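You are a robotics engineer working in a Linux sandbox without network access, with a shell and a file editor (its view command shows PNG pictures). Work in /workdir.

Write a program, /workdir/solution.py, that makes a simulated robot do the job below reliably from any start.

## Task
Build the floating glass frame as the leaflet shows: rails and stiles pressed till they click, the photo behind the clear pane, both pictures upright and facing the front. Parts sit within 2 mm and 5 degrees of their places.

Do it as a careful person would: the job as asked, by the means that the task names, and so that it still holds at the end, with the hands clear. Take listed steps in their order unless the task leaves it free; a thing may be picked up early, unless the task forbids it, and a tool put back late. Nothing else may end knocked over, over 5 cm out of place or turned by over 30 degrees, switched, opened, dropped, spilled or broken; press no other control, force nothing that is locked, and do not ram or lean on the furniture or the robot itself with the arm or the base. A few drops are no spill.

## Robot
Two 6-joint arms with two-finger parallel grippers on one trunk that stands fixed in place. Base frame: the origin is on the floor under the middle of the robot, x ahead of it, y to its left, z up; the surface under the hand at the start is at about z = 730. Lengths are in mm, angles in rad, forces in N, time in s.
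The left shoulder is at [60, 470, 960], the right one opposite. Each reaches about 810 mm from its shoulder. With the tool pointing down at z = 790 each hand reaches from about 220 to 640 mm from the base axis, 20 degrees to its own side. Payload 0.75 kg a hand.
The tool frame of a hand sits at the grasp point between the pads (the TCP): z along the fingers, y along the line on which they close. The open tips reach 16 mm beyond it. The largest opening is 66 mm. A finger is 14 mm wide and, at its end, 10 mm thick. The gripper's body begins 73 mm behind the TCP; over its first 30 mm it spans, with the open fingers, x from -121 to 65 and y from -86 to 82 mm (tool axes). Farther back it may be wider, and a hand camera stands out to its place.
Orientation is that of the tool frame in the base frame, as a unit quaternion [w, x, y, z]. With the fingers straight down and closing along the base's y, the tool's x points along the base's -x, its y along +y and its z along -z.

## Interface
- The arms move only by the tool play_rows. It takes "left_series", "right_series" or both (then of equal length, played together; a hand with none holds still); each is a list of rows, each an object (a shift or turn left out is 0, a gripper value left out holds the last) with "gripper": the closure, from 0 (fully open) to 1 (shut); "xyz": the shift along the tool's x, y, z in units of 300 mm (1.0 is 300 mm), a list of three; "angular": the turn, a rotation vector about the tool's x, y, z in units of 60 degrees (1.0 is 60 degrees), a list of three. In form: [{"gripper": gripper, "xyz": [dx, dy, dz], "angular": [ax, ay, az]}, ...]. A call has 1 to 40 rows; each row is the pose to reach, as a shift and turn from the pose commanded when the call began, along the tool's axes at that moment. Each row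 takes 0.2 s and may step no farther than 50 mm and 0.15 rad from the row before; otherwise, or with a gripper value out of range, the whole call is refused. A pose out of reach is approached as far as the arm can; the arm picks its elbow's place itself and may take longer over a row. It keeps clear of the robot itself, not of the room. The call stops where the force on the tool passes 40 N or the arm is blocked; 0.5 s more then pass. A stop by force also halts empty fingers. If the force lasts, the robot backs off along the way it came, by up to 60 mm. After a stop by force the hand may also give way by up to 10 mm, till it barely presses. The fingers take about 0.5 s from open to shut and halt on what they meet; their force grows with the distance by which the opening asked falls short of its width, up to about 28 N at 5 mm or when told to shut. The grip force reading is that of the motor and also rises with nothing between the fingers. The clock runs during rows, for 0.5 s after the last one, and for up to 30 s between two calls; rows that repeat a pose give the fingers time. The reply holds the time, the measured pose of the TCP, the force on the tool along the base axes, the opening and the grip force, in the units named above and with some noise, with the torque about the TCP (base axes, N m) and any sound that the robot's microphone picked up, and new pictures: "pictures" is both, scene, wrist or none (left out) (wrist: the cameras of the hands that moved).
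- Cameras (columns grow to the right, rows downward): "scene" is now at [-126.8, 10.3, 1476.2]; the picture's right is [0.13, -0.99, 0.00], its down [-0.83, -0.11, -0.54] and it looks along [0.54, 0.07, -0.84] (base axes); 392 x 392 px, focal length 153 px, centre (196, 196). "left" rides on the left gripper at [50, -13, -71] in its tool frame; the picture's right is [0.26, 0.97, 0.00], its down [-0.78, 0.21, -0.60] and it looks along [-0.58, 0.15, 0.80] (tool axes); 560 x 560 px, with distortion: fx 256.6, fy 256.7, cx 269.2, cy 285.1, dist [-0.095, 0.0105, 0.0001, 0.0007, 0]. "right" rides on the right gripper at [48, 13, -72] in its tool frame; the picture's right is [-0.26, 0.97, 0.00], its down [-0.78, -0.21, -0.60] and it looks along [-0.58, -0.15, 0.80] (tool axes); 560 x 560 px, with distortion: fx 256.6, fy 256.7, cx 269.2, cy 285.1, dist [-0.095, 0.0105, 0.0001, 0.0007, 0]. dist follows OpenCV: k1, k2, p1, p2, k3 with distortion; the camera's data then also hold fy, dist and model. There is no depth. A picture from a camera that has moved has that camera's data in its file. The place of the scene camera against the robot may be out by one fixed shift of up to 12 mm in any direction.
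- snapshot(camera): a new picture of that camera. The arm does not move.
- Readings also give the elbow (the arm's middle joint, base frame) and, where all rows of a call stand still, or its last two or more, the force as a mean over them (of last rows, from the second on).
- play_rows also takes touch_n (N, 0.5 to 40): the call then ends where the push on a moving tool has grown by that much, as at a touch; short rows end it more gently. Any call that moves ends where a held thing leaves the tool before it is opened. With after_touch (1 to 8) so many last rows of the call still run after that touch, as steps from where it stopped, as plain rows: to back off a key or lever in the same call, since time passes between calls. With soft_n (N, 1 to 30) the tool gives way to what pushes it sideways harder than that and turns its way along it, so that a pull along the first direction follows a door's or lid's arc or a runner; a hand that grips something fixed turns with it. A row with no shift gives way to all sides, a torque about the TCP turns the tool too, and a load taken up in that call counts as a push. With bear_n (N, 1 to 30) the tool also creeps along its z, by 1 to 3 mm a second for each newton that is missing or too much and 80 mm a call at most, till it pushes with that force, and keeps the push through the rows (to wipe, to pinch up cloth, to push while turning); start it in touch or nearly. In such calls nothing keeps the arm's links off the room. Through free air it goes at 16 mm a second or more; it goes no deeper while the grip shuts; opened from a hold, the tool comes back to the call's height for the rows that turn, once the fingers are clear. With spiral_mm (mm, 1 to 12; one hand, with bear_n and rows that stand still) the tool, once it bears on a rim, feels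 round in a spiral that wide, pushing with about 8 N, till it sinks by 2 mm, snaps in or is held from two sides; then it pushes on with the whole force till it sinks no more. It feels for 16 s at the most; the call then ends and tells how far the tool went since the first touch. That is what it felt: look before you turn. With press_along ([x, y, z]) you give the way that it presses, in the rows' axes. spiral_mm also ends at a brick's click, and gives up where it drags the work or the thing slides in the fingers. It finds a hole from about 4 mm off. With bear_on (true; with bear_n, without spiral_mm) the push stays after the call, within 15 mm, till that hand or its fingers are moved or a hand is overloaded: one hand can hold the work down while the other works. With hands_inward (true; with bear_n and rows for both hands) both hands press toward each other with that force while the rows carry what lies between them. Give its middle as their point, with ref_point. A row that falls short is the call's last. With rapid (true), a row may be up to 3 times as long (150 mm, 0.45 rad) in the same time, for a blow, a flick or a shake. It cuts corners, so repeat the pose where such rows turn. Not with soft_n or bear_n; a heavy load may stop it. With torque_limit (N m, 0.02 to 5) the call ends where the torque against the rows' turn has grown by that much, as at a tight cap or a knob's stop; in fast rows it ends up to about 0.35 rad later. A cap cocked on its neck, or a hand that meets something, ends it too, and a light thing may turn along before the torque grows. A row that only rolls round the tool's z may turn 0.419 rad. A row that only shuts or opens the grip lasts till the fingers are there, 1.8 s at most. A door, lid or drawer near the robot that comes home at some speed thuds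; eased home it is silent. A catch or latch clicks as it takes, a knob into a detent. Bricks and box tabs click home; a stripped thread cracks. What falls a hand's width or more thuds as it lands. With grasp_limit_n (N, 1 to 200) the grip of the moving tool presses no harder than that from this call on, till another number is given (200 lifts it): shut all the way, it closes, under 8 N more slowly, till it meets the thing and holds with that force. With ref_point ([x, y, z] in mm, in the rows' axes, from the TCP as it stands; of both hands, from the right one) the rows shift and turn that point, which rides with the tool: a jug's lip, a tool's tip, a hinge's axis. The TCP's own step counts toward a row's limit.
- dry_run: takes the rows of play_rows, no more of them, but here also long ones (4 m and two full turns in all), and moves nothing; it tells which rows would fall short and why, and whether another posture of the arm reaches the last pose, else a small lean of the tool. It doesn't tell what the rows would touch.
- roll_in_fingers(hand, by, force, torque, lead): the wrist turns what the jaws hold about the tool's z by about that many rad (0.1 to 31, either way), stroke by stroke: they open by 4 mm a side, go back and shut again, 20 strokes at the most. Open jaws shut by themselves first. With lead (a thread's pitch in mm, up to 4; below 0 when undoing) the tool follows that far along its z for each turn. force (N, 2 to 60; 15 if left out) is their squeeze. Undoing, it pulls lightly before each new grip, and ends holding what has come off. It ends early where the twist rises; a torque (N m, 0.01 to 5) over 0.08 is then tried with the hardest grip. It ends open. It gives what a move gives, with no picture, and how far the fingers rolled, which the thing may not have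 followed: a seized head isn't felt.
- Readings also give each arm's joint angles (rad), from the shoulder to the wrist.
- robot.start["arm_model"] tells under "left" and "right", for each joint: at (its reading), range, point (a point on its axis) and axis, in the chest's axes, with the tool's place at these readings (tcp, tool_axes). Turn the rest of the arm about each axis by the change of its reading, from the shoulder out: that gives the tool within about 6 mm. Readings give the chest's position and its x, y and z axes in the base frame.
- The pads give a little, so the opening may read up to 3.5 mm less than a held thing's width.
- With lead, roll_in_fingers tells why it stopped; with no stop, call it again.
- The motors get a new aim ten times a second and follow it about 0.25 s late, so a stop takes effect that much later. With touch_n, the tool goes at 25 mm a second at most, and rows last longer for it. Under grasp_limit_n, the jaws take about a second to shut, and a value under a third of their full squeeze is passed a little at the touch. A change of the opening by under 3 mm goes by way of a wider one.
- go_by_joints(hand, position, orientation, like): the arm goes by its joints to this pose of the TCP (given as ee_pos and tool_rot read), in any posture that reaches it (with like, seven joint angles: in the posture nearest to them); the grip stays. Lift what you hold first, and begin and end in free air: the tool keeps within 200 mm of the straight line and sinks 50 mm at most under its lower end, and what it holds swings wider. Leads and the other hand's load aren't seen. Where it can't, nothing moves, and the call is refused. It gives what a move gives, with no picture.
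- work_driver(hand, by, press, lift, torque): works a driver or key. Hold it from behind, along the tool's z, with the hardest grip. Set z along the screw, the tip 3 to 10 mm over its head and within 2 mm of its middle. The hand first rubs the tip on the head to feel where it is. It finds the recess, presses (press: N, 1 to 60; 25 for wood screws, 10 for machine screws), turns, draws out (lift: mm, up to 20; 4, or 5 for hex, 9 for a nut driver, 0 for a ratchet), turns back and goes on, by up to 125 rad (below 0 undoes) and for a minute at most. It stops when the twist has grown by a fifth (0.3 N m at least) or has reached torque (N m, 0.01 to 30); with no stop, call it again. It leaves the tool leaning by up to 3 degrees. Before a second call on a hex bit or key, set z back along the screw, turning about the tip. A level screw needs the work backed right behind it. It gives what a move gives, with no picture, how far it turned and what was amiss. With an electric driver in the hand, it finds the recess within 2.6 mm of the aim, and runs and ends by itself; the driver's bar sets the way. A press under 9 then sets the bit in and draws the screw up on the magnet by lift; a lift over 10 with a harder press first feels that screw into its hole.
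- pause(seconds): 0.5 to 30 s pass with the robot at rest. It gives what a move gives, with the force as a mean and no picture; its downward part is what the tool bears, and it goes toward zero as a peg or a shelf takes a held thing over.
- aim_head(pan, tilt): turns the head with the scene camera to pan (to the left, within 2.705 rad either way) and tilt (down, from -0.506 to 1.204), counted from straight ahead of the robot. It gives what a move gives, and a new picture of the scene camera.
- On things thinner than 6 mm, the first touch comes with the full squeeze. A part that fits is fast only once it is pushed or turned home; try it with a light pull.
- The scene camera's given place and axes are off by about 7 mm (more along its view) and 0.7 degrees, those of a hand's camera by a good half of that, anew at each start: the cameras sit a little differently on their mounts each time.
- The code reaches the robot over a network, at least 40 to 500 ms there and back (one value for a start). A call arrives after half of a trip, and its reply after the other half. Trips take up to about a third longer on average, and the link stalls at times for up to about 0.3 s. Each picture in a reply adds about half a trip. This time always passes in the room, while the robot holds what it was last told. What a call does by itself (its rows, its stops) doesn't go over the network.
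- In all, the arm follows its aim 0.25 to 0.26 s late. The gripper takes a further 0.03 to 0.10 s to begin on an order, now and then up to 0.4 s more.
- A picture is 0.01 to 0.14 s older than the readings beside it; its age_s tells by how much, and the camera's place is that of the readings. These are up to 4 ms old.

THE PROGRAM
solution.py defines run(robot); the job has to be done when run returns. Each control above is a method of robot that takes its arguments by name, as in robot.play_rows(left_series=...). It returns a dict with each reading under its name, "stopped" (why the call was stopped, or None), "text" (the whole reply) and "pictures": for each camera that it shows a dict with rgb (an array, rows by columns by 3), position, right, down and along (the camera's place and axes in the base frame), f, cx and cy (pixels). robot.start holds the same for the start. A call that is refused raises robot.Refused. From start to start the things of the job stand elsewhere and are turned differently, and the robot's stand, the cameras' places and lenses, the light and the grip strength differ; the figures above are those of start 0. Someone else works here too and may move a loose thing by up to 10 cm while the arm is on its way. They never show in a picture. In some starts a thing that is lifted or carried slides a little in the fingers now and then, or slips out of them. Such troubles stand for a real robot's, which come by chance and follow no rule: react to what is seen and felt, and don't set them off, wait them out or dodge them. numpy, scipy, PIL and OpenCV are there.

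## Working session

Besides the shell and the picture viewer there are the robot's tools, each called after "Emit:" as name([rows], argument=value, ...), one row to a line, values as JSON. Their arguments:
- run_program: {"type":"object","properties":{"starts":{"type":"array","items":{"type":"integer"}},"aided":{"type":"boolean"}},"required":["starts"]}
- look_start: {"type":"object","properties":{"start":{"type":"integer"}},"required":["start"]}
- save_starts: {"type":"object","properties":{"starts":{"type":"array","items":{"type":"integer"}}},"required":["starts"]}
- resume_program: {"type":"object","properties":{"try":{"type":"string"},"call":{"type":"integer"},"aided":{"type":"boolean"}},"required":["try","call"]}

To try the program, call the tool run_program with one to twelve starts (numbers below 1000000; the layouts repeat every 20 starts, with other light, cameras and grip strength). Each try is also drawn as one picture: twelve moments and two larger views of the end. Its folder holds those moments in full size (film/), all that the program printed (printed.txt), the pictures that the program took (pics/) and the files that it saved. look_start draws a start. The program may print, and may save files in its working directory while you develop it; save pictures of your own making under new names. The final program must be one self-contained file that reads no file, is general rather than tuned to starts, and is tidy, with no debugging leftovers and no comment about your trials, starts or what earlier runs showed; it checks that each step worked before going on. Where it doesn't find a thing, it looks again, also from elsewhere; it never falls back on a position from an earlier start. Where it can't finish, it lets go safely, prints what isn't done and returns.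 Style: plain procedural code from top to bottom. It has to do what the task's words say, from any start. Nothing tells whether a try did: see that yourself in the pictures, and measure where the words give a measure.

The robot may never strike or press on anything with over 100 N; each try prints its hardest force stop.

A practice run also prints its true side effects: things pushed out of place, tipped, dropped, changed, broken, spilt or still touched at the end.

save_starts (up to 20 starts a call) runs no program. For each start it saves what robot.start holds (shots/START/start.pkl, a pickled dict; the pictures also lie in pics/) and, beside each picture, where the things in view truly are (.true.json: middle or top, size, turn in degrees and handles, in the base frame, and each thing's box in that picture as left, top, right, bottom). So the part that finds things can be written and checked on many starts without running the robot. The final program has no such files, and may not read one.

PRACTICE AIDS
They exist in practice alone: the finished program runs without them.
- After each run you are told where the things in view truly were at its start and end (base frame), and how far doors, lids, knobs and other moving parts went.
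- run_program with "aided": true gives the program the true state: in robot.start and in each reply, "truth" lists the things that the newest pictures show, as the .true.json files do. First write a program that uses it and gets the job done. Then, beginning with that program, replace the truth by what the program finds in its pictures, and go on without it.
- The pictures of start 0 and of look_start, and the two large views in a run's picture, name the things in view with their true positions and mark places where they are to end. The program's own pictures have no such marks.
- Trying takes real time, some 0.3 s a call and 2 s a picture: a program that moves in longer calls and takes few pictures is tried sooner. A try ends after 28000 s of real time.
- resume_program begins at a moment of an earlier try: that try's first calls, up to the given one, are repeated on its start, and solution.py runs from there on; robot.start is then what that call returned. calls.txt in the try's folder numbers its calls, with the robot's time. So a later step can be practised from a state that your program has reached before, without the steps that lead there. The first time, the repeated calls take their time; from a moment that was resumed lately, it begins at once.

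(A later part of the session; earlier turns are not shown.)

```bash
cd /workdir && cat src/7fit.py
```

```text
# ---------------------------------------------------------------- fitting parts


def foot_corners(name):
    return np.array([(x, y, 1) for x in (-1, 1) for y in (-1, 1)]) * FOOT[name]


def foot_offsets(name):
    """How far the corners of a part's foot are from their places, along the plinth's axes, lowest first."""
    corners, thing = foot_corners(name), THING[name]
    offsets = apply(inv(where(THING["plinth"])) @ where(thing), corners) - apply(thing["goal"], corners)
    return offsets[np.argsort(offsets[:, 2])]


def height_of(name):
    return foot_offsets(name)[:, 2].mean()


def tool_over(hand, name, height, inset=0.0, lean=0.0):
    return tool_for(name, over(hand, name, THING[name]["goal"], height, inset, lean))


def levers(n, points):
    """How points that ride on a node move along the world's axes when the node moves."""
    T = where(n)
    axes = np.broadcast_to(T[:3, :3], (len(points), 3, 3))
    return np.concatenate([axes, np.cross(apply(inv(T), points)[:, None], axes)], axis=2)


def watch(hand, name, keep_off=()):
    """Take an empty hand to where its camera tells best how a part's foot stands to what it enters."""
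    loose = {other: node(where(THING[other]), spread(1.5, 1), form=SHAPES[other])
             for other in (name, *SUPPORTS.get(name, ("plinth",)))}
    built = [thing for other, thing in THING.items() if other not in loose and chain(thing)[0] is THING["plinth"]]
    hiding = [THING[other] for other in STANDS if other != name and THING[other]["parent"] is THING["board"]]
    hiding += robot_nodes()[2 - HANDS.index(hand):][:1]
    part, *supports = loose.values()
    corners = apply(part["T"], foot_corners(name))
    nearest = np.argmin([np.linalg.norm(corners - support["T"][:3, 3], axis=1) for support in supports], axis=0)
    gap = np.concatenate([levers(part, corners)] + [-levers(support, corners) * (nearest == k)[:, None, None]
                                                    for k, support in enumerate(supports)], axis=2)

    def worth(view, own_hand):
        things, free = [part, *supports, *built, *hiding, own_hand], [part, *supports, own_hand["parent"]]
        edges = visible_edges(view, things)
        useful = edges["plain"] & (edges["owner"] < len(loose) + len(built))
        edges = {key: value[useful] for key, value in edges.items()}
        J = edge_jacobian(view, edges, things, free)
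        cov = np.linalg.inv(np.linalg.inv(joint_covariance(free)) + J.T @ (J * edge_trust(edges["line"])[:, None]))
        return -np.log(np.einsum("cij,jk,cik->", gap, cov[:-6, :-6], gap) + 8e3 * np.trace(cov[3:5, 3:5])) / 2

    go_and_face(hand, corners.mean(0), (50, 230), worth, keep_off)


def look_at_work(name, shaken=True, thorough=False):
    """Look at a held part with both cameras; after contact it, and the plinth, may have shifted."""
    if shaken:
        loosen(name, 1, 1.5)
        loosen("plinth", 1.2, .4)
    sunk = name == "clear pane" and height_of(name) < ENTRY[name] - 20    # in front of the photo it hardly shows
    counts = interpret(snapshots(HANDS)) if sunk else look_at_held(HANDS, name, thorough)
    if not (sunk or shows(counts[name])):
        raise Trouble(f"the {name} does not show in the fingers")
    if not shows(counts["plinth"]):
        loosen("plinth", 4, 1.5)
        if not look(HANDS, ["plinth"]):
            raise Missing("plinth", "is not where it was")


def check_grip(name):
    if name in RAILS and (inv(THING[name]["T"]) @ PAD)[2, 3] > SHAPES[name]["bulk"][0][7, 2] + 3:
        raise Trouble(f"the {name} has slid down to the finger tips")


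def carry_over(hand, name):
    """Carry a held part over its seat and set the other hand to watch."""
    thing = THING[name]
    check_grip(name)
    cost, thing["goal"] = fitting(hand, name, (0, inv(thing["T"]), ARM[hand]["width"]), seat_scene(name), False)
    if cost == np.inf:
        raise Trouble(f"the grip on the {name} does not suit its place")
    stages = [tool_over(hand, name, ENTRY[name], 1, 1), tool_over(hand, name, ENTRY[name] - 6),
              tool_over(hand, name, release(name, inv(thing["T"])))]
    postures = [angles(ARM[hand]["geometry"], T) for T in [waiting(name) @ stages[0], *stages]]
    make_way(hand, postures)
    travel(hand, postures[0])
    watch(OTHER[hand], name, [solid for q in postures[1:] for solid in arm_solids(hand, q)])
    look_at_work(name, thorough=name in STANDS)
    check_grip(name)


def hover(hand, name, height, aside=(0, 0)):
    """Hold a part ready to enter its seat, by small corrections in free air. Returns whether it was there already."""
    T = shift(*aside) @ tool_over(hand, name, height, 1, 1)
    aimed = apply(T @ THING[name]["T"], foot_corners(name))
    allowed = [*np.clip(np.multiply(TACTICS[name]["inset"], .4), .45, 1.5), 2] + .2 * (aimed - aimed.min(0))[:, 2:]
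    for attempt in range(10):
        miss = (apply(where(THING[name]), foot_corners(name)) - aimed) @ where(THING["plinth"])[:3, :3]
        if (np.abs(miss) < allowed * (1.3 if attempt == 0 else .9 + attempt / 10)).all():
            return attempt == 0
        glide(hand, T, 3)
    return False


def press(hand, name, steps, jiggle=0.0):
    """Push a held part through its foot, in steps of (tool pose, force along the plinth's axes)."""
    axes = where(THING["plinth"])[:3, :3]
    bear(hand, [(T, axes @ force) for T, force in steps], apply(THING[name]["T"], FOOT[name] * Z), jiggle)


def probe(hand, name):
    """Feel a part's leading corner into a narrow gap: set it down lightly; where it is held up, lift and aim anew."""
    entry = ENTRY[name]
    for attempt in range(6):
        glide(hand, tool_over(hand, name, entry - 2.5, 1, 1), 1.5, touching=True)
        reached = foot_offsets(name)[0, 2]
        if reached > entry - 4:
            glide(hand, tool_over(hand, name, max(min(reached, entry) - 3, entry - 5.5), 1, 1), 1.5, touching=True)
        if foot_offsets(name)[0, 2] < entry - 2:
            return True
        glide(hand, shift(z=6) @ tool(hand), 3)
        if attempt % 2:
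            look_at_work(name)
        hover(hand, name, entry + 5, RNG.normal(0, .15 * attempt, 2))
    return False


def enter(hand, name):
    """Get a part's foot into its seat: one corner first, well inside, then slid to the walls till the rest drops in."""
    tactics, entry, corner = TACTICS[name], ENTRY[name], leading_corner(hand, name)
    clear, rest, down = entry + (11 if name in PANES else 5), entry - tactics["dip"], tactics["push"][2]
    glide(hand, tool_over(hand, name, clear + 5, 1, 1), 5)
    for _ in range(3):
        look_at_work(name, False)
        if hover(hand, name, clear):
            break
    if down:
        heights = [*np.linspace(clear, rest, 5)[1:], rest]
        press(hand, name, [(tool_over(hand, name, z, 1, 1), -down * Z * (z == rest)) for z in heights])
    elif not probe(hand, name):
        return False
    for strength in (1, 1.6, 2.3):
        x, y = strength * corner * tactics["push"][:2]
        lower, steps = entry - (8 if name in PANES else 6), []
        for t in (.35, .7, 1, 1, 1, 1) if x else ():
            steps.append((tool_over(hand, name, rest, (1 - t, 1), 1), [t * x, 0, -down]))
        for t in (.35, .7, 1, 1, 1, 1, 1) if y else ():
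            steps.append((tool_over(hand, name, rest, (x == 0, 1 - t), 1), [x, t * y, -down]))
        for t in (.2, .4, .6, .8, 1, 1, 1, 1):
            steps.append((tool_over(hand, name, rest + (lower - rest) * t, (x == 0, 0), 1 - (1 - LAST_LEAN) * t),
                          [.7 * x, .7 * y, -down - 1.5]))
        press(hand, name, steps, 1 if down else .6)
        look_at_work(name)
        offsets = foot_offsets(name)
        if (offsets[0, :2] * corner > [1.8 if name == "clear pane" else 3.5, 4.5 if name in PANES else 2.5]).any():
            return False    # it has slid past its seat
        if offsets[2, 2] < entry - 1.5:
            return True
        if not y:
            return False
    return False


def push_home(hand, name, clicks):
    """Straighten a part that has entered its seat, and push it down to its place; rails and stiles till they click."""
    end, lean, stalls, seen_at = release(name, inv(THING[name]["T"])), LAST_LEAN, 0, height_of(name)
    sideways = .3 * leading_corner(hand, name) * TACTICS[name]["push"][:2]
    while ROBOT["clicks"] <= clicks and stalls < 3 and (lean or height_of(name) > end + 1.5 + 2 * (stalls > 0)):
        height, shares = height_of(name), (.15, .3, .5, .7, .85, 1, 1, 1, 1) if lean or stalls else (.35, .7, 1, 1)
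        force = [*sideways * [lean > 0 or name in PANES, lean > 0], -2 - stalls]
        steps = [(tool_over(hand, name, height + max(-8, end - height) * t, (name == "photo pane", 0), lean * (1 - t)),
                  force) for t in shares]
        press(hand, name, steps, .8 if lean or stalls else 0)
        if lean or height_of(name) > height - 1 or height_of(name) < max(seen_at - 35, end + 1.5):
            look_at_work(name)
            seen_at = height_of(name)
        lean, stalls = 0, stalls + 1 if height_of(name) > height - 1 else 0
    if name in RAILS + STILES:
        snap_in(hand, name, clicks)
        return height_of(name) < 5
    return height_of(name) < end + 3.5


def snap_in(hand, name, clicks):
    """Press a part ever harder till more than so many clicks have been heard, or harder than any joint needs."""
    for force in (7, 11, 15, 19):
        if ROBOT["clicks"] > clicks and height_of(name) < 2.5:
            return
        press(hand, name, [(tool_over(hand, name, min(height_of(name), 1)), -force * Z)] * 6, .6)
        look_at_work(name)


def let_go(hand, name):
    """Leave a part in its seat and see that it stays there."""
    ease_off(hand)
    lodge(THING[name], THING["plinth"], THING[name]["goal"], *PLAY[name])
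    draw_back(hand, ARM[hand]["width"] + SPARE)
    loosen("plinth", 1.2, .4)
    for _ in range(3):
        if look(HANDS, [name]):
            return
        watch(OTHER[hand], name)
    raise Missing(name, "does not show in its seat")


def press_frame(hand):
    """Press every joint of the frame home with the finger tips, which unlike a grip cannot pull one open again."""
    set_grip(hand, 0)
    tip, top = np.array([4, 0, 21]), apply(where(THING["top rail"]), SHAPES["top rail"]["bulk"][0][7] * Z)
    touching = pose(top + 3 * Z - apply(tool(hand), tip)) @ tool(hand)
    glide(hand, shift(z=8) @ touching, 6)
    settle(hand, shift(z=8) @ touching, 3)
    bear(hand, [(shift(z=z) @ touching, -force * Z) for z, force in ((5, 0), (2, 1), (0, 2), *[(0, 4)] * 3)], tip)
    for force in (10, 15, 20):
        bear(hand, [(tool(hand), -force * Z)] * 6, tip, .6)
        if ROBOT["clicks"] >= len(RAILS + STILES):
            break
    ease_off(hand)
    glide(hand, shift(z=30) @ tool(hand), 6)
    loosen("plinth", 1.2, .4)
    if not look(HANDS, ["plinth"]):
        loosen("plinth", 4, 1.5)


def lean_of(name):
    """Look how far the top of a part that stands loose in a slot is from its place."""
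    thing, views = THING[name], snapshots(HANDS)
    interpret(views)
    leans = [PLACES[name] @ shift(y=thing["T"][1, 3]) @ turn(Y, degrees) for degrees in (-2.4, -1.2, 0, 1.2, 2.4)]
    lodge(thing, THING["plinth"], likeliest(views, name, leans, spread(*PLAY[name])), *PLAY[name])
    return apply(inv(PLACES[name]) @ thing["T"], SHAPES[name]["bulk"][0][7] * Z)[0]


def leave_upright(hand, name):
    """Let go of a part that could lean in its slot, and nudge it between the fingers till it stands by itself."""
    narrow, wide = ARM[hand]["width"] + 7, ARM[hand]["width"] + 26
    ease_off(hand)
    lodge(THING[name], THING["plinth"], inv(where(THING["plinth"])) @ where(THING[name]), *PLAY[name])
    start, across, opening = tool(hand), where(THING["plinth"])[:3, 0], narrow
    set_grip(hand, opening)
    for _ in range(60):
        call("pause", seconds=1.5)
        lean = lean_of(name)
        upright = abs(lean) < 2.3
        if upright and opening == wide:
            break
        if upright or opening == wide:
            opening = wide if upright else narrow
            set_grip(hand, opening)
        else:    # the finger that it leans on takes it most of the way, and it tips upright from there
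            aside = across @ (tool(hand) - start)[:3, 3] - np.sign(lean) * max(abs(lean) - 2.2, .8)
            glide(hand, pose(across * np.clip(aside, -8, 8)) @ start, .7)
    draw_back(hand, wide)
    if abs(lean_of(name)) > 3.3:
        print(f"The {name} leans in its slot.")


def has_dropped_in(hand, name):
    """Look whether a part that has left the fingers over its seat stands in it."""
    thing = THING[name]
    if name == "clear pane" and height_of(name) > ENTRY[name] - 5:    # the photo's pane would pass for it
        return False
    draw_back(hand, ARM[hand]["width"] + SPARE)
    lodge(thing, THING["plinth"], thing["goal"], *PLAY[name])
    T = likeliest(snapshots(HANDS), name, [shift(z=z) @ thing["goal"] for z in (0, 3, 6)], spread((.5, .5, 1.5), 1))
    lodge(thing, THING["plinth"], T, *PLAY[name])
    return look(HANDS, [name])


def lift_out(hand, name):
    ease_off(hand)
    glide(hand, shift(z=max(ENTRY[name] + 14 - foot_offsets(name)[0, 2], 0)) @ tool(hand), 5)


def get_home(hand, name):
    """Try once to get a part from over its seat to its place. Returns whether it is there."""
    clicks = ROBOT["clicks"]
    try:
        return (enter(hand, name) or ROBOT["clicks"] > clicks) and push_home(hand, name, clicks)
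    except Trouble:
        if holder(name) and ROBOT["clicks"] > clicks:
            return True
        if holder(name):
            lift_out(hand, name)
            raise
        if not has_dropped_in(hand, name):
            raise
    if name in PANES:
        return True
    take_hold(hand, name, *THING[name]["grip"])
    return push_home(hand, name, clicks)


def fit_in(hand, name):
    """Put a held part into its place and let go of it."""
    carry_over(hand, name)
    for _ in range(4):
        if get_home(hand, name):
            break
        lift_out(hand, name)
        look_at_work(name)
    else:
        raise Trouble(f"the {name} does not go into its seat")
    if name == "backdrop":
        leave_upright(hand, name)
    elif holder(name):
        let_go(hand, name)
    if name == "top rail":
        press_frame(hand)
```

```bash
cd /workdir && cat src/8main.py
```

```text
# ---------------------------------------------------------------- the job


def find_again(name):
    """Look for a thing that is not where it was thought to be."""
    if name == "plinth":
        for hand in HANDS:
            travel(hand, RESTING[hand])
        find_plinth()
    elif holder(name):
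        look_at_held(HANDS, name)
    elif name in RAILS + STILES:
        search_board([forget(name)] if name in THING else [])
    else:
        thing = THING[name] = in_stand(name, THING["board"])
        for mm in (3, 8, 16):
            hand = min(HANDS, key=lambda h: apart(SHOULDERS[h], where(thing))[0])
            overlook(hand, pose(bulk(name)[0].mean(0)))
            loosen(name, mm / 2, .5)
            thing["cov"] = thing["cov"] + spread((0, mm, 0), (0, 1.5, 0))
            if look([hand], [name]):
                thing["home"] = shift(y=thing["T"][1, 3] - thing["home"][1, 3]) @ thing["home"]
                return
        raise Trouble(f"the {name} is not to be found")


def install(name):
    """Fetch a part and fit it, starting afresh after whatever goes wrong."""
    missing = []
    for ROBOT["setbacks"] in range(8):
        try:
            for hand in HANDS if ROBOT["setbacks"] else ():
                ease_off(hand)
            while missing:
                find_again(missing[-1])
                missing.pop()
            if THING[name]["parent"] is not THING["plinth"]:
                fit_in(fetch(name), name)
            return
        except Trouble as trouble:
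            print(f"{trouble}; trying again")
            if isinstance(trouble, Missing):
                missing.append(trouble.name)
            elif holder(name) and name in RAILS + STILES:
                THING[name]["stop"] = THING[name]["origin"]
            elif holder(name):    # it may have been seen wrongly in the fingers
                THING[name].update(T=inv(THING[name]["grip"][0]), cov=spread(2, 2))
    raise Trouble(f"the {name} could not be fitted")


def clear_hands():
    """Put back what a hand still holds, and take both hands away from the work."""
    for hand in HANDS:
        try:
            for name in held(hand):
                put_down(hand, name, THING[name]["origin"])
            travel(hand, RESTING[hand])
        except Trouble as trouble:
            print(f"The {hand} hand stays where it is: {trouble}.")


def run(robot):
    to_do = list(PLACES)
    try:
        get_bearings(robot)
        while to_do:
            install(to_do[0])
            print(f"The {to_do.pop(0)} is in its place.")
    except Trouble as trouble:
        print(f"Giving up: {trouble}. Not fitted: {', '.join(to_do)}.")
    clear_hands()
```

```bash
cd /workdir && cat src/4arm.py
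```

```text
# ---------------------------------------------------------------- the arms: geometry and what is learnt of it

SHOULDERS = {"left": shift(60, 470, 960), "right": shift(60, -470, 960)}
LINKS = [(2, 0, 0), (1, 0, 0), (1, 60, 300), (2, 0, 300), (1, 0, 0), (2, 0, 0)]    # axis, offset along x and z
UPPER_ARM, FOREARM, TOOL = np.hypot(60, 300), 300, shift(z=199.8)
LOWEST, HIGHEST = np.array([-1.9, -1.3, .42, -2.85, .28, -2.85]), np.array([1.9, 1.12, 2.75, 2.85, 2.05, 2.85])
RESTING = {"left": np.array([-.15, -.45, 1.9, 0, 1.5, 0]), "right": np.array([.15, -.45, 1.9, 0, 1.5, 0])}
STIFFNESS = np.array([150, 230, 280, 70, 90, 8])    # of the joints, in N m a radian
WORK_CENTRE = shift(500, 0, 760)
# How an arm may differ from its readings: joint offsets, bending under its weight, joint errors that change on the
# way, the pose of its stand against the plinth, and the pose of the tool on the wrist.
WANDER = np.radians([.1, .12, .15, .3, .3, .3])
ARM_DOUBT = np.r_[np.radians([.7, .7, .9, 2, 2, 3]), np.radians([0, .3, .5, 1.5, 1.5, 0]), WANDER,
                  12, 12, 4, np.radians([.1, .1, 1.2]), 3, 3, 3, np.radians([1, 1, 1])] + 1e-6
ARM, THING = {}, {}


def frames(geometry, q):
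    """The frames of the six joints and of the tool."""
    T, poses = geometry[0], []
    for (axis, x, z), c, s in zip(LINKS, np.cos(q), np.sin(q)):
        T = T @ np.array([[c, -s, 0, x], [s, c, 0, 0], [0, 0, 1, z], [0, 0, 0, 1]] if axis == 2 else
                         [[c, 0, s, x], [0, 1, 0, 0], [-s, 0, c, z], [0, 0, 0, 1]])
        poses.append(T)
    return poses + [T @ geometry[1]]


def angles(geometry, T):
    """The joint angles that put the tool at T, or as near to it as the arm reaches."""
    T = inv(geometry[0]) @ T @ inv(geometry[1])
    x, y, z = T[:3, 3]
    reach = min(np.sqrt(x * x + y * y + z * z), UPPER_ARM + FOREARM - .01)
    upper, lower = (np.arccos(np.clip((a * a + reach * reach - b * b) / (2 * a * reach), -1, 1))
                    for a, b in ((UPPER_ARM, FOREARM), (FOREARM, UPPER_ARM)))
    heading, lean = np.arctan2(y, x), np.arctan2(np.hypot(x, y), z)
    M = (turn(Z, np.degrees(heading)) @ turn(Y, np.degrees(lean + lower))).T @ T
    shoulder = lean - upper - np.arctan2(60, 300)
    return np.array([heading, shoulder, lean + lower - shoulder, np.arctan2(M[1, 2], M[0, 2]),
                     np.arccos(np.clip(M[2, 2], -1, 1)), np.arctan2(M[2, 1], -M[2, 0])])


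def nominal(hand):
    return SHOULDERS[hand], TOOL


def learnt(hand, errors):
    return WORK_CENTRE @ from_twist(errors[18:24]) @ inv(WORK_CENTRE) @ SHOULDERS[hand], TOOL @ from_twist(errors[24:])


def bend(hand, q, errors):
    """True joint angles less those that are read."""
    joints = frames(nominal(hand), q)
    weight = apply(joints[-1], [0, 0, -110])
    load = [np.cross(weight - T[:3, 3], -Z) @ T[:3, axis] / 300 for T, (axis, _, _) in zip(joints, LINKS)]
    return errors[:6] + errors[6:12] * load + errors[12:18]


def as_read(hand, q):
    read = q
    for _ in range(3):
        read = q - bend(hand, read, ARM[hand]["errors"])
    return read


def true_tool(hand, errors):
    read = ARM[hand]["read"]
    return frames(learnt(hand, errors), read + bend(hand, read, errors))[-1]


def tool(hand):
    return ARM[hand]["tool"]["T"]


def posture(hand, T, leeway=0.0):
    """True joint angles for a tool pose, or None where it is not well within reach."""
    q = angles(ARM[hand]["geometry"], T)
    return q if (q > LOWEST - leeway).all() and (q < HIGHEST + leeway).all() else None


def take_reading(hand, T=None):
    """Bring an arm's true posture up to date, with a newly read tool pose if there is one."""
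    arm = ARM[hand]
    if T is not None:
        read = angles(nominal(hand), T)
        keep = np.exp(-np.abs(read - arm.get("read", read)).sum() / 1.5)
        fade = np.r_[np.ones(12), np.full(6, keep), np.ones(12)]
        arm["read"], arm["errors"], arm["doubt"] = read, arm["errors"] * fade, arm["doubt"] * np.outer(fade, fade)
        arm["doubt"][12:18, 12:18] += np.diag(WANDER ** 2) * (1 - keep ** 2)
    arm["geometry"] = learnt(hand, arm["errors"])
    arm["q"] = arm["read"] + bend(hand, arm["read"], arm["errors"])
    arm["tool"]["T"] = frames(arm["geometry"], arm["q"])[-1]


def predict_tool(hand):
    """Give the tool's node the covariance that the arm's errors imply; return their effect on the tool."""
    arm = ARM[hand]
    arm["doubt"] += np.diag(np.r_[np.zeros(12), WANDER * .15, .1, .1, .05, 0, 0, 2e-4, np.zeros(6)] ** 2)
    back = inv(tool(hand))
    effect = np.stack([twist(back @ true_tool(hand, arm["errors"] + 1e-4 * e)) / 1e-4 for e in np.eye(30)], axis=1)
    arm["tool"]["cov"] = effect @ arm["doubt"] @ effect.T + spread(.02, .01)
    return effect, arm["tool"]["cov"]


def learn_arm(hand, effect, prior):
    """Kalman step: take over into the arm's errors what the pictures made of the tool's node."""
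    arm = ARM[hand]
    gain = arm["doubt"] @ effect.T @ np.linalg.inv(prior)
    for _ in range(3):
        arm["errors"] = arm["errors"] + gain @ twist(inv(true_tool(hand, arm["errors"])) @ tool(hand))
    arm["doubt"] = arm["doubt"] - gain @ (prior - arm["tool"]["cov"]) @ gain.T
    take_reading(hand)


# ---------------------------------------------------------------- keeping clear of things


def body(solids):
    """Solids made ready for distance queries: their planes, and points along their edges."""
    ends = np.array(solids)[:, CORNER_PAIRS].reshape(-1, 2, 3)
    counts = np.minimum(np.linalg.norm(ends[:, 0] - ends[:, 1], axis=1) // 14, 14).astype(int) + 2
    edge = np.repeat(np.arange(len(ends)), counts)
    share = (np.arange(len(edge)) - (np.cumsum(counts) - counts)[edge]) / (counts[edge] - 1)
    points = ends[edge, 0] + share[:, None] * (ends[edge, 1] - ends[edge, 0])
    return planes_of(solids).transpose(1, 0, 2).astype(np.float32), np.unique(points, axis=0)


def distance(points, planes):
    """A lower bound on the least distance between some points and some solids."""
    if not len(points):
        return np.inf
    return float((planes[..., :3] @ points.T.astype(np.float32) - planes[..., 3:]).max(0).min())


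def held(hand):
    return [name for name, thing in THING.items() if thing["parent"] is ARM[hand]["tool"]]


def holder(name):
    return next((hand for hand in HANDS if name in held(hand)), None)


def bulk(name, T=None):
    return [apply(where(THING[name]) if T is None else T, solid) for solid in SHAPES[name]["bulk"]]


def carried(hand):
    """The hand and what it holds, in the tool's frame."""
    return hand_solids(ARM[hand]["opening"]) + [s for name in held(hand) for s in bulk(name, THING[name]["T"])]


def arm_solids(hand, q):
    joints = frames(ARM[hand]["geometry"], q)
    return [apply(joints[1], box(-45, 105, -45, 45, 0, 345)), apply(joints[2], box(-45, 45, -45, 45, 0, 335))] + \
           [apply(joints[-1], solid) for solid in carried(hand)]


def surroundings(without=()):
    """The robot's own stand, the table, the leaflet, whatever lies beside the board, and the things not in a hand."""
    solids = [box(-400, 190, -650, 650, 0, 836), box(-260, -100, -70, 70, 0, 1600)]
    solids += [apply(T, box(-190, 70, -70, 70, -130, 45)) for T in SHOULDERS.values()]
    solids.append(box(0, 1500, -1500, 1500, 0, BOARD_TOP - 9))
    if "board" in THING:
        beyond = [box(250, 900, -1500, 1500, -9, 275), box(50, 900, -1500, -450, -9, 45)]
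        solids += [apply(where(THING["board"]), solid) for solid in beyond]
    return solids + [s for name in THING if name not in [*without, *held("left"), *held("right")] for s in bulk(name)]


def obstacles(hand, without=(), extra=()):
    return body(surroundings(without) + arm_solids(OTHER[hand], ARM[OTHER[hand]]["q"]) + list(extra))


def clearance(hand, q, mover, world):
    """The least distance between the world and the arm with the mover on its wrist."""
    joints = frames(ARM[hand]["geometry"], q)
    near = apply(inv(joints[-1]), world[1])
    forearm = joints[2][:3, 3] + np.outer(np.arange(7) * 50, joints[2][:3, 2])
    return min(distance(apply(joints[-1], mover[1]), world[0]), distance(forearm, world[0]) - 50,
               distance(near[np.sum(near * near, axis=1) < 290 ** 2], mover[0]))


def way_length(a, b):
    return float(np.linalg.norm((a - b) * [550, 550, 400, 170, 230, 140]))


def route(hand, goal, margin=30):
    """A short way of postures to the goal that gains room as it leaves either end; None if there is none."""
    arm = ARM[hand]
    mover, world = body(carried(hand)), obstacles(hand)
    stops = [arm["q"], goal]
    room = [clearance(hand, q, mover, world) for q in stops]
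    for q in stops[:2] * 40:
        T = frames(arm["geometry"], q)[-1]
        out = shift(*RNG.normal([-15, 0, 70], [35, 35, 55])) @ T @ shift(z=-RNG.uniform(0, 70))
        stops.append(posture(hand, out) if RNG.random() < .7 else
                     np.clip((stops[0] + goal) / 2 + RNG.normal([0, -.3, 0, 0, .1, 0], .35), LOWEST, HIGHEST))
    stops = [q for q in stops if q is not None]
    known = {}

    def is_free(leg):
        if leg not in known:
            a, b = stops[leg[0]], stops[leg[1]]
            samples = np.linspace(a, b, int(way_length(a, b) / 22) + 2)[1:]
            known[leg] = all(clearance(hand, q, mover, world) >=
                             min(margin, *(r - 3 + .1 * way_length(q, end) for r, end in zip(room, stops)))
                             for q in samples[RNG.permutation(len(samples))])
        return known[leg]

    length = np.array([[way_length(a, b) for b in stops] for a in stops])
    ways = [(0, *via, 1) for n in range(3) for via in itertools.permutations(range(2, len(stops)), n)]
    for way in sorted(ways, key=lambda w: sum(length[leg] + 30 for leg in zip(w, w[1:]))):
        legs = list(zip(way, way[1:]))
        if all(known.get(leg, True) for leg in legs) and all(map(is_free, legs[::2] + legs[1::2])):
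            return [stops[k] for k in way]
    return None


# ---------------------------------------------------------------- moving

ROBOT = {}


class Trouble(Exception):
    """A step did not work out."""


class Missing(Trouble):
    """A thing is not where it was thought to be."""

    def __init__(self, name, what):
        super().__init__(f"the {name} {what}")
        self.name = name


def call(control, **arguments):
    """Use one of the robot's controls and take its readings."""
    try:
        reply = getattr(ROBOT["robot"], control)(**arguments)
    except ROBOT["robot"].Refused as refusal:
        raise Trouble(f"the robot refused: {refusal}") from refusal
    note_readings(reply)
    for line in reply["text"].splitlines():
        if line.startswith("heard"):
            ROBOT["clicks"] += line.count("snap") + line.count("click") - line.count("pop")
    return reply


def check_hold():
    """Notice a part that has left the fingers."""
    for hand, arm in ARM.items():
        for name in held(hand):
            if arm["opening"] < arm["width"] / 2:
                THING[name].update(T=where(THING[name]), parent=None)
                set_grip(hand, arm["width"] + 4)
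                raise Missing(name, "has slipped out of the fingers")


def note_readings(reply):
    for hand in HANDS:
        if hand + "_ee_pos" in reply:
            w, x, y, z = reply[hand + "_tool_rot"]
            take_reading(hand, pose(reply[hand + "_ee_pos"], Rotation.from_quat([x, y, z, w]).as_matrix()))
            ARM[hand]["opening"] = reply[hand + "_opening"]


def lead(hand, read, side):
    """How far the command must lie beyond a posture, against sag and friction, when the joints turn to this side."""
    reach = np.hypot(*(frames(nominal(hand), read)[-1] - SHOULDERS[hand])[:2, 3])
    return np.radians([0, (290 - reach) / 370, .3, 0, -.15, 0] + side * [.1, .5 + reach / 880, .21, .13, .1, .16])


def send(hand, commands):
    """Command the arm to postures, one a row. Returns whether it could follow them all."""
    arm = ARM[hand]
    poses = [frames(nominal(hand), arm["command"])[-1]]
    for a, b in zip([arm["command"], *commands], commands):
        mm, degrees = apart(poses[-1], frames(nominal(hand), b)[-1])
        parts = int(max(mm / 46, degrees / 7.8, np.abs(b - a).max() / .25)) + 1
        poses += [frames(nominal(hand), q)[-1] for q in np.linspace(a, b, parts + 1)[1:]]
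    for first in range(0, len(poses) - 1, 40):
        steps = [twist(inv(poses[first]) @ T) for T in poses[first + 1:first + 41]]
        rows = [{"xyz": (d[:3] / 300).tolist(), "angular": (d[3:] / (np.pi / 3)).tolist()} for d in steps]
        reply = call("play_rows", **{hand + "_series": rows})
        followed = not reply["stopped"] and "out of reach" not in reply["text"]
        arm["command"] = commands[-1] if followed else arm["read"] + lead(hand, arm["read"], np.zeros(6))
        check_hold()
        if reply["stopped"] and "left the tool" not in reply["stopped"]:
            raise Trouble(f"the {hand} arm was stopped: {reply['stopped']}")
        if not followed:
            return False
    return True


def play(hand, postures, touching=False):
    """Lead the arm through true postures, one a row. The joints end unstrained, so that they do not creep."""
    arm = ARM[hand]
    commands, last, side = [], arm["read"], arm["side"]
    for read in [as_read(hand, q) for q in postures]:
        turning = np.abs(read - last) > np.radians([.03, .04, .05, .12, .12, .12])
        side, last = np.where(turning, np.sign(read - last), side), np.where(turning, read, last)
        commands.append(read + lead(hand, read, side))
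    arm["side"] = .4 * np.sign(side)
    commands += [commands[-1], read + lead(hand, read, arm["side"])]
    if send(hand, commands) and not touching:    # what the arm missed by is made up for from now on
        arm["command"] = arm["read"] + lead(hand, arm["read"], arm["side"])


def bear(hand, steps, spot, jiggle=0.0):
    """Push through a spot of the tool's frame, in steps of (tool pose, force), one a row.

    The soft joints are strained so as to give just that force. Jiggling overcomes the friction in those at rest."""
    geometry, commands = ARM[hand]["geometry"], []
    path = [ARM[hand]["q"]] * 2 + [angles(geometry, T) for T, _ in steps]
    for k, (T, force) in enumerate(steps):
        q, turning = path[k + 2], path[k + 2] - path[k]
        torque = np.array([np.cross(apply(T, spot) - J[:3, 3], force) @ J[:3, axis] / 1000
                           for J, (axis, _, _) in zip(frames(geometry, q), LINKS)])
        side = np.sign(angles(geometry, shift(z=-1) @ T) - q)
        side = jiggle * RNG.choice([-1, 1], 6) if jiggle and k < len(steps) - 2 else side
        side = np.where(np.abs(turning) > np.radians(.25), np.sign(turning), side)
        read = as_read(hand, q)
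        commands.append(read + lead(hand, read, side) + torque / STIFFNESS)
    ARM[hand]["side"] = .4 * side
    send(hand, commands)


def ease_off(hand):
    """Take the strain out of an arm where it stands."""
    read = ARM[hand]["read"]
    send(hand, list(np.linspace(ARM[hand]["command"], read + lead(hand, read, ARM[hand]["side"]), 4)[1:]))


def paced(hand, stops, pace):
    """Postures along a way, a row apart, that start and end slowly."""
    fine = np.vstack([np.linspace(a, b, 10, endpoint=False) for a, b in zip(stops, stops[1:])] + [stops[-1]])
    poses = [frames(ARM[hand]["geometry"], q)[-1] for q in fine]
    cost = np.cumsum([0] + [np.max(np.divide(apart(a, b), [pace, pace / 6])) + 1e-6 for a, b in zip(poses, poses[1:])])
    t = np.linspace(0, 1, int(1.2 * cost[-1]) + 3)[1:]
    at = (t - .25 * np.sin(2 * np.pi * t) / (2 * np.pi)) * cost[-1]
    return np.stack([np.interp(at, cost, joint) for joint in fine.T], axis=1)


def make_way(hand, postures):
    """Take the other arm aside if it is empty and near where this one is to go."""
    other = OTHER[hand]
    coming = body([solid for q in postures for solid in arm_solids(hand, q)])
    if not held(other) and clearance(other, ARM[other]["q"], body(carried(other)), coming) < 45:
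        travel(other, RESTING[other])


def travel(hand, goal):
    """Go to a posture through free air."""
    stops = route(hand, goal)
    if stops is None and goal is not RESTING[hand] and not held(OTHER[hand]):
        travel(OTHER[hand], RESTING[OTHER[hand]])
    stops = stops or route(hand, goal) or route(hand, goal, 12)
    if stops is None:
        raise Trouble(f"the {hand} arm finds no free way")
    play(hand, paced(hand, stops, 34 if held(hand) else 42))
    if way_length(ARM[hand]["q"], goal) > 60:
        raise Trouble(f"the {hand} arm does not get where it should")


def glide(hand, goal, pace=12.0, touching=False):
    """Take the tool along a straight line, by pace mm a row."""
    start = tool(hand)
    d = twist(inv(start) @ goal)
    rows = int(np.max(np.divide(apart(start, goal), [pace, pace / 4]))) + 1
    play(hand, [angles(ARM[hand]["geometry"], start @ from_twist(d * (k + 1) / rows)) for k in range(rows)], touching)


def settle(hand, goal, within, tries=4):
    """Correct the tool in free air till it is within so many mm of a pose along that pose's axes."""
    for _ in range(tries):
        if (np.abs((inv(goal) @ tool(hand))[:3, 3]) > within).any():
            glide(hand, goal)


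def set_grip(hand, opening):
    call("play_rows", **{hand + "_series": [{"gripper": float(np.clip(1 - opening / 66, 0, 1))}]})
```

```bash
cd /workdir && cat src/1geo.py src/2shapes.py && cat dev/ed.py && cat dev/c4.py && cat build.py
```

```text
"""Builds the floating glass frame with two arms.

Every part is found by fitting its shape to the edges in the hand cameras' pictures. The same fits teach the program
how far each arm truly is from its readings. One hand carries a part while the other hand's camera watches it.
Lengths are in mm; poses are 4 x 4 matrices in a frame that is tied to the plinth and lies near the base frame."""
import functools
import itertools

import cv2
import numpy as np
from scipy.spatial.transform import Rotation

# ---------------------------------------------------------------- poses

X, Y, Z = np.eye(3)
HANDS = ("left", "right")
OTHER = {"left": "right", "right": "left"}
RNG = np.random.default_rng(0)


def pose(p=(0, 0, 0), R=None):
    T = np.eye(4)
    T[:3, 3] = p
    if R is not None:
        T[:3, :3] = R
    return T


def shift(x=0.0, y=0.0, z=0.0):
    return pose((x, y, z))


def from_twist(d):
    return pose(d[:3], cv2.Rodrigues(np.array(d[3:], float))[0])


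def twist(T):
    return np.r_[T[:3, 3], Rotation.from_matrix(T[:3, :3]).as_rotvec()]


def turn(axis, degrees):
    return pose(R=cv2.Rodrigues(np.radians(degrees) * axis)[0])


def inv(T):
    return pose(-T[:3, :3].T @ T[:3, 3], T[:3, :3].T)


def apply(T, points):
    return np.asarray(points, float) @ T[:3, :3].T + T[:3, 3]


def unit(v):
    return v / np.maximum(np.linalg.norm(v, axis=-1, keepdims=True), 1e-9)


def apart(A, B):
    """Distance (mm) and angle (degrees) between two poses."""
    cosine = (np.sum(A[:3, :3] * B[:3, :3]) - 1) / 2
    return np.linalg.norm(A[:3, 3] - B[:3, 3]), np.degrees(np.arccos(np.clip(cosine, -1, 1)))


def aim(azimuth, tilt, roll=0.0):
    """Tool orientation: straight down, leaned by tilt toward azimuth, rolled about its own axis."""
    return turn(Z, azimuth) @ turn(Y, 180 - tilt) @ turn(Z, roll)


def levelled(T, like):
    """The second pose, slid and turned on the table to where the first one is."""
    D = T @ inv(like)
    return pose([*T[:2, 3], like[2, 3]]) @ turn(Z, np.degrees(np.arctan2(D[1, 0], D[0, 0]))) @ pose(R=like[:3, :3])


def spread(mm, degrees, T=np.eye(4)):
    """Covariance of the pose T, in its own axes, from deviations along and about the world's axes."""
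    axes = np.kron(np.eye(2), T[:3, :3])
    return axes.T @ np.diag(np.r_[np.ones(3) * mm, np.radians(np.ones(3) * degrees)] ** 2 + 1e-10) @ axes


# ---------------------------------------------------------------- shapes

UNKNOWN, BOARD, WALNUT, BLACK, PALE, WHITE, GLASS, STAND, HOLLOW, PRINT, HAND = range(11)
COLOURS = np.log([[135, 118, 100], [205, 175, 125], [125, 75, 55], [42, 42, 46], [215, 170, 105], [215, 212, 205],
                  [110, 165, 145], [150, 105, 70], [18, 14, 12], [130, 95, 60], [35, 35, 35]])
FAINT = np.zeros((len(COLOURS),) * 2, bool)    # pairs of materials whose common edge often does not show
FAINT[BLACK, HOLLOW] = FAINT[[PALE, WHITE], BOARD] = FAINT[[PALE, WHITE, GLASS, STAND], UNKNOWN] = True
CORNER_PAIRS = [(a, b) for a in range(8) for b in range(a) if bin(a ^ b).count("1") == 1]
FACES = np.array([(0, 1, 3), (4, 7, 5), (0, 5, 1), (2, 3, 7), (0, 2, 6), (1, 7, 3)])


def box(x0, x1, y0, y1, z0, z1):
    return np.array(list(itertools.product((x0, x1), (y0, y1), (z0, z1))), float)


def wedge(z0, rect0, z1, rect1):
    """Corners of a solid that runs from one rectangle (x0, x1, y0, y1) to another."""
    corners = box(*rect0, z0, z1)
    corners[1::2] = box(*rect1, z0, z1)[1::2]
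    return corners


def cut(blocks, hole):
    """The boxes that remain when a box is taken out of some boxes."""
    rest = []
    for block in blocks:
        lo, hi = block[0].copy(), block[7].copy()
        if (hole[0] >= hi).any() or (hole[7] <= lo).any():
            rest.append(block)
            continue
        for k in range(3):
            for end, limit, other in ((lo, hole[0, k], hi), (hi, hole[7, k], lo)):
                if lo[k] < limit < hi[k]:
                    far = other.copy()
                    far[k] = limit
                    rest.append(box(*np.sort([end, far], axis=0).T.ravel()))
                    end[k] = limit
    return rest


def planes_of(solids):
    """The six outward planes (normal, offset) of each solid."""
    solids = np.array(solids)
    a, b, c = (solids[:, FACES[:, k]] for k in range(3))
    normals = unit(np.cross(b - a, c - a))
    normals *= np.sign(np.sum(normals * (a - solids.mean(1, keepdims=True)), axis=2, keepdims=True))
    return np.concatenate([normals, np.sum(normals * a, axis=2, keepdims=True)], axis=2)


def shape(solids, holes=(), pins=(), pitch=3.0, bulk=None):
    """A rigid thing: solids as (corners, material), box holes in the first solid, round pins along z.

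    bulk lists the solids to keep clear of, where they differ from what is seen."""
    main = [solids[0][0]]
    for hole in holes:
        main = cut(main, hole)
    rods = [(box(x - .85 * r, x + .85 * r, y - .85 * r, y + .85 * r, z0, z1), PALE) for x, y, z0, z1, r in pins]
    blocks = [(corners, solids[0][1]) for corners in main] + list(solids[1:]) + rods
    outlined = [corners for corners, material in solids if material not in (HAND, STAND)] + list(holes)
    lines = [(c[a], c[b], 0.0) for c in outlined for a, b in CORNER_PAIRS]
    lines += [(np.array([x, y, z0]), np.array([x, y, z1]), side * r) for x, y, z0, z1, r in pins for side in (-1, 1)]
    samples = [np.zeros((0, 8))]
    for k, (a, b, radius) in enumerate(lines):
        length = np.linalg.norm(b - a)
        if length > 4:
            n = int(np.clip(length / pitch, 4, 40))
            samples.append(np.c_[np.linspace(a, b, n + 2)[1:-1], np.tile([*(b - a) / length, radius, k], (n, 1))])
    samples = np.vstack(samples)
    longest = np.ptp(solids[0][0] if bulk is None else bulk[0], axis=0).argmax()
    return {"planes": planes_of([c for c, _ in blocks]), "materials": np.array([m for _, m in blocks]),
            "hollow": solids[0][0][[0, 7]] if holes else None, "bulk": bulk or [c for c, _ in list(solids) + rods],
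            "points": samples[:, :3], "tangents": samples[:, 3:6], "radii": samples[:, 6],
            "lines": samples[:, 7].astype(int), "crosswise": np.abs(samples[:, 3 + longest]) < .5}


def hand_solids(opening, grow=0.0):
    """The gripper in its tool frame: fingers, slider, wrist, camera and the housing opposite the camera."""
    sections = [(16 + grow, (-1, 9, 0, 1.5)), (-35, (-21, 19, 4, 25)), (-47, (-27, 27, 6, 28)), (-75, (-28, 27, 8, 29))]
    sections = [(z, np.add(rect, [-grow, grow, -grow, grow])) for z, rect in sections]
    fingers = [(wedge(*b, *a) + [0, opening / 2, 0]) * [1, side, 1]
               for side in (-1, 1) for a, b in zip(sections, sections[1:])]
    return fingers + [box(-32, 28, -90, 90, -109, -69), box(-50, 45, -45, 45, -235, -105),
                      box(24, 70, -40, 40, -125, -60), box(-126, -45, -32, 32, -150, -77)]


def finger_shape(side):
    return shape([(wedge(-28, (-16.4, 17.5, 3.85, 20.6), 16, (-1.2, 8.8, -.15, 1.25)) * [1, side, 1], BLACK),
                  (wedge(-60, (-34, 31, 4, 32), -24, (-23, 20, 2, 25)) * [1, side, 1], HAND)], pitch=1.5)


# ---------------------------------------------------------------- the kit

BOARD_TOP, PLINTH_HEIGHT, POCKET_DEPTH, SLOT_DEPTH = 739, 20, 7, 14
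RAIL_HEIGHT, STILE_LENGTH, GROOVE_DEPTH, TENON_LENGTH, DOWEL_LENGTH, PANE_HEIGHT = 24, 137, 5, 12, 10, 146
STANDS = {"photo pane": (19.7, 240), "clear pane": (94.7, 300), "backdrop": (115, -255)}    # on the parts board
RIMS = [(box(-1.5, 1.5, -52.5, 52.5, PANE_HEIGHT - .1, PANE_HEIGHT), GLASS),
        (box(-1.5, 1.5, -52.5, 52.5, 0, .1), GLASS),
        (box(-1.5, 1.5, -52.5, -52.4, 0, PANE_HEIGHT), GLASS), (box(-1.5, 1.5, 52.4, 52.5, 0, PANE_HEIGHT), GLASS)]
PANE = [box(-1.5, 1.5, -52.5, 52.5, 0, PANE_HEIGHT)]
STILE = shape([(box(-14, 14, -9, 9, 0, STILE_LENGTH), BLACK), (box(-7.8, 7.8, -3.8, 3.8, -TENON_LENGTH, 0), PALE)],
              [box(-3.5, 3.5, 4, 9, 0, STILE_LENGTH), box(-3.5, 3.5, -9, -4, 0, STILE_LENGTH)],
              [(0, 0, STILE_LENGTH, STILE_LENGTH + DOWEL_LENGTH, 3)])
SHAPES = {
    "board": shape([(box(-175, 175, -400, 400, -9, 0), BOARD)] +
                   [(box(x - 14, x + 14, y - 38, y + 38, 0, 22), STAND) for x, y in STANDS.values()], pitch=12),
    "plinth": shape([(box(-55, 55, -110, 110, -PLINTH_HEIGHT, 0), WALNUT)],
                    [box(-40.5, -11.5, -66.5, 66.5, -POCKET_DEPTH, 0), box(33.2, 39.2, -91, 91, -SLOT_DEPTH, 0)]),
    "bottom rail": shape([(box(-14, 14, -66, 66, 0, RAIL_HEIGHT), BLACK)],
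                         [box(-3.5, 3.5, -52.8, 52.8, RAIL_HEIGHT - GROOVE_DEPTH, RAIL_HEIGHT),
                          box(-8.4, 8.4, 52.8, 61.4, 11, RAIL_HEIGHT), box(-8.4, 8.4, -61.4, -52.8, 11, RAIL_HEIGHT)]),
    "first stile": STILE,
    "second stile": STILE,
    "photo pane": shape(RIMS + [(box(-1.7, -1.3, -32, 32, 25, 121), WHITE),
                                (box(-1.75, -1.7, -29.5, 29.5, 27.5, 118.5), PRINT)], bulk=PANE),
    "clear pane": shape(RIMS, bulk=PANE),
    "top rail": shape([(box(-14, 14, -66, 66, 0, 16), BLACK)]),
    "backdrop": shape([(box(-2.5, 2.5, -90, 90, 0, 215), WHITE), (box(-2.55, -2.5, -73, 73, 22, 201), PRINT),
                       (box(2.5, 2.55, -90, 90, 0, 215), STAND)], pitch=5),
}
POCKET = shift(-26, 0, -POCKET_DEPTH)
PLACES = {    # on the plinth
    "bottom rail": POCKET,
    "first stile": POCKET @ shift(0, 57, RAIL_HEIGHT),
    "second stile": POCKET @ shift(0, -57, RAIL_HEIGHT),
    "photo pane": POCKET @ shift(1.75, 0, RAIL_HEIGHT - GROOVE_DEPTH),
    "clear pane": POCKET @ shift(-1.75, 0, RAIL_HEIGHT - GROOVE_DEPTH),
    "top rail": POCKET @ shift(0, 0, RAIL_HEIGHT + STILE_LENGTH),
    "backdrop": shift(36.2, 0, -SLOT_DEPTH),
}
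STILES, RAILS = ("first stile", "second stile"), ("bottom rail", "top rail")
PANES = ("photo pane", "clear pane")
END_FOR_END = shift(z=STILE_LENGTH) @ turn(Y, 180)
STILE_LIES = [shift(z=z) @ turn(Z, yaw) @ turn(Y, -90) @ turn(Z, roll) @ shift(z=-STILE_LENGTH / 2)
              for z, roll in ((14, 0), (9, 90)) for yaw in (90, -90)]    # on a narrow or a wide face, along y
def sub(path, old, new, count=1):
    s=open(path).read(); assert s.count(old)>=1, (path, old); open(path,'w').write(s.replace(old,new,count))
def between(path, a, b, new):
    s=open(path).read(); i=s.index(a); j=s.index(b,i+1) if b else len(s); open(path,'w').write(s[:i]+new+s[j:])
# planner on true layouts
exec(open('dev/off.py').read()); exec(open('dev/dbg2.py').read()); DBG['off']=True
def setup(s,Pn=None):
    st=pickle.load(open('shots/%d/start.pkl'%s,'rb'))
    THING.clear()
    for hand in HANDS:
        ARM[hand] = {"errors": np.zeros(30), "doubt": np.diag(ARM_DOUBT ** 2), "tool": node(np.eye(4)),"side": np.zeros(6), "open hand": shape([(s, HAND) for s in hand_solids(66, 1.5)])}
    note_readings(st); DBG['st']=st
    tr=json.load(open('shots/%d/pics/000_scene.true.json'%s))['things']
    Pc={1:(525,0),4:(575,50),13:(575,50),6:(525,100),9:(525,100),16:(525,100),8:(475,150),10:(475,0),17:(475,0),11:(475,100),12:(475,100),14:(475,-50),15:(475,-50)}.get(s%20,(475,50)); d=np.subtract(Pn or Pc,Pc); Pc=Pn or Pc; Pl=shift(Pc[0],Pc[1],759)
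    THING['plinth']=node(Pl,spread(1,1),None,SHAPES['plinth']); THING['board']=node(Pl@shift(-50,0,-20),spread(1,1),None,SHAPES['board'])
    for n in STANDS: THING[n]=in_stand(n,THING['board'])
    for n,(x,y,yaw) in zip(STILES,[(-107,-182,2),(-115,-236,-3)]): THING[n]=node(Pl@shift(x,y,-6)@turn(Z,yaw)@turn(Y,-90)@shift(z=-STILE_LENGTH/2),spread(1,1),None,STILE)
    for n in RAILS:
        t=[t for t in tr if n in t['name']]
        c,yaw=(t[0]['centre'][:2]+d,t[0]['yaw']) if t else ((Pc[0]-110,Pc[1]+(250 if n[0]=='b' else -320)),0)
        THING[n]=node(shift(c[0],c[1],739)@turn(Z,yaw-90),spread(1,1),None,SHAPES[n])
import sys,glob
src=''.join(open(f).read() for f in sorted(glob.glob('/workdir/src/[0-9]*.py')))
src=src.rstrip('\n')+'\n'
if __name__=='__main__':
    extra=''.join(open('/workdir/dev/'+a+'.py').read() for a in sys.argv[1:])
    open('/workdir/solution.py','w').write(src+extra); compile(src+extra,'s','exec'); print(src.count('\n'),'lines')
```

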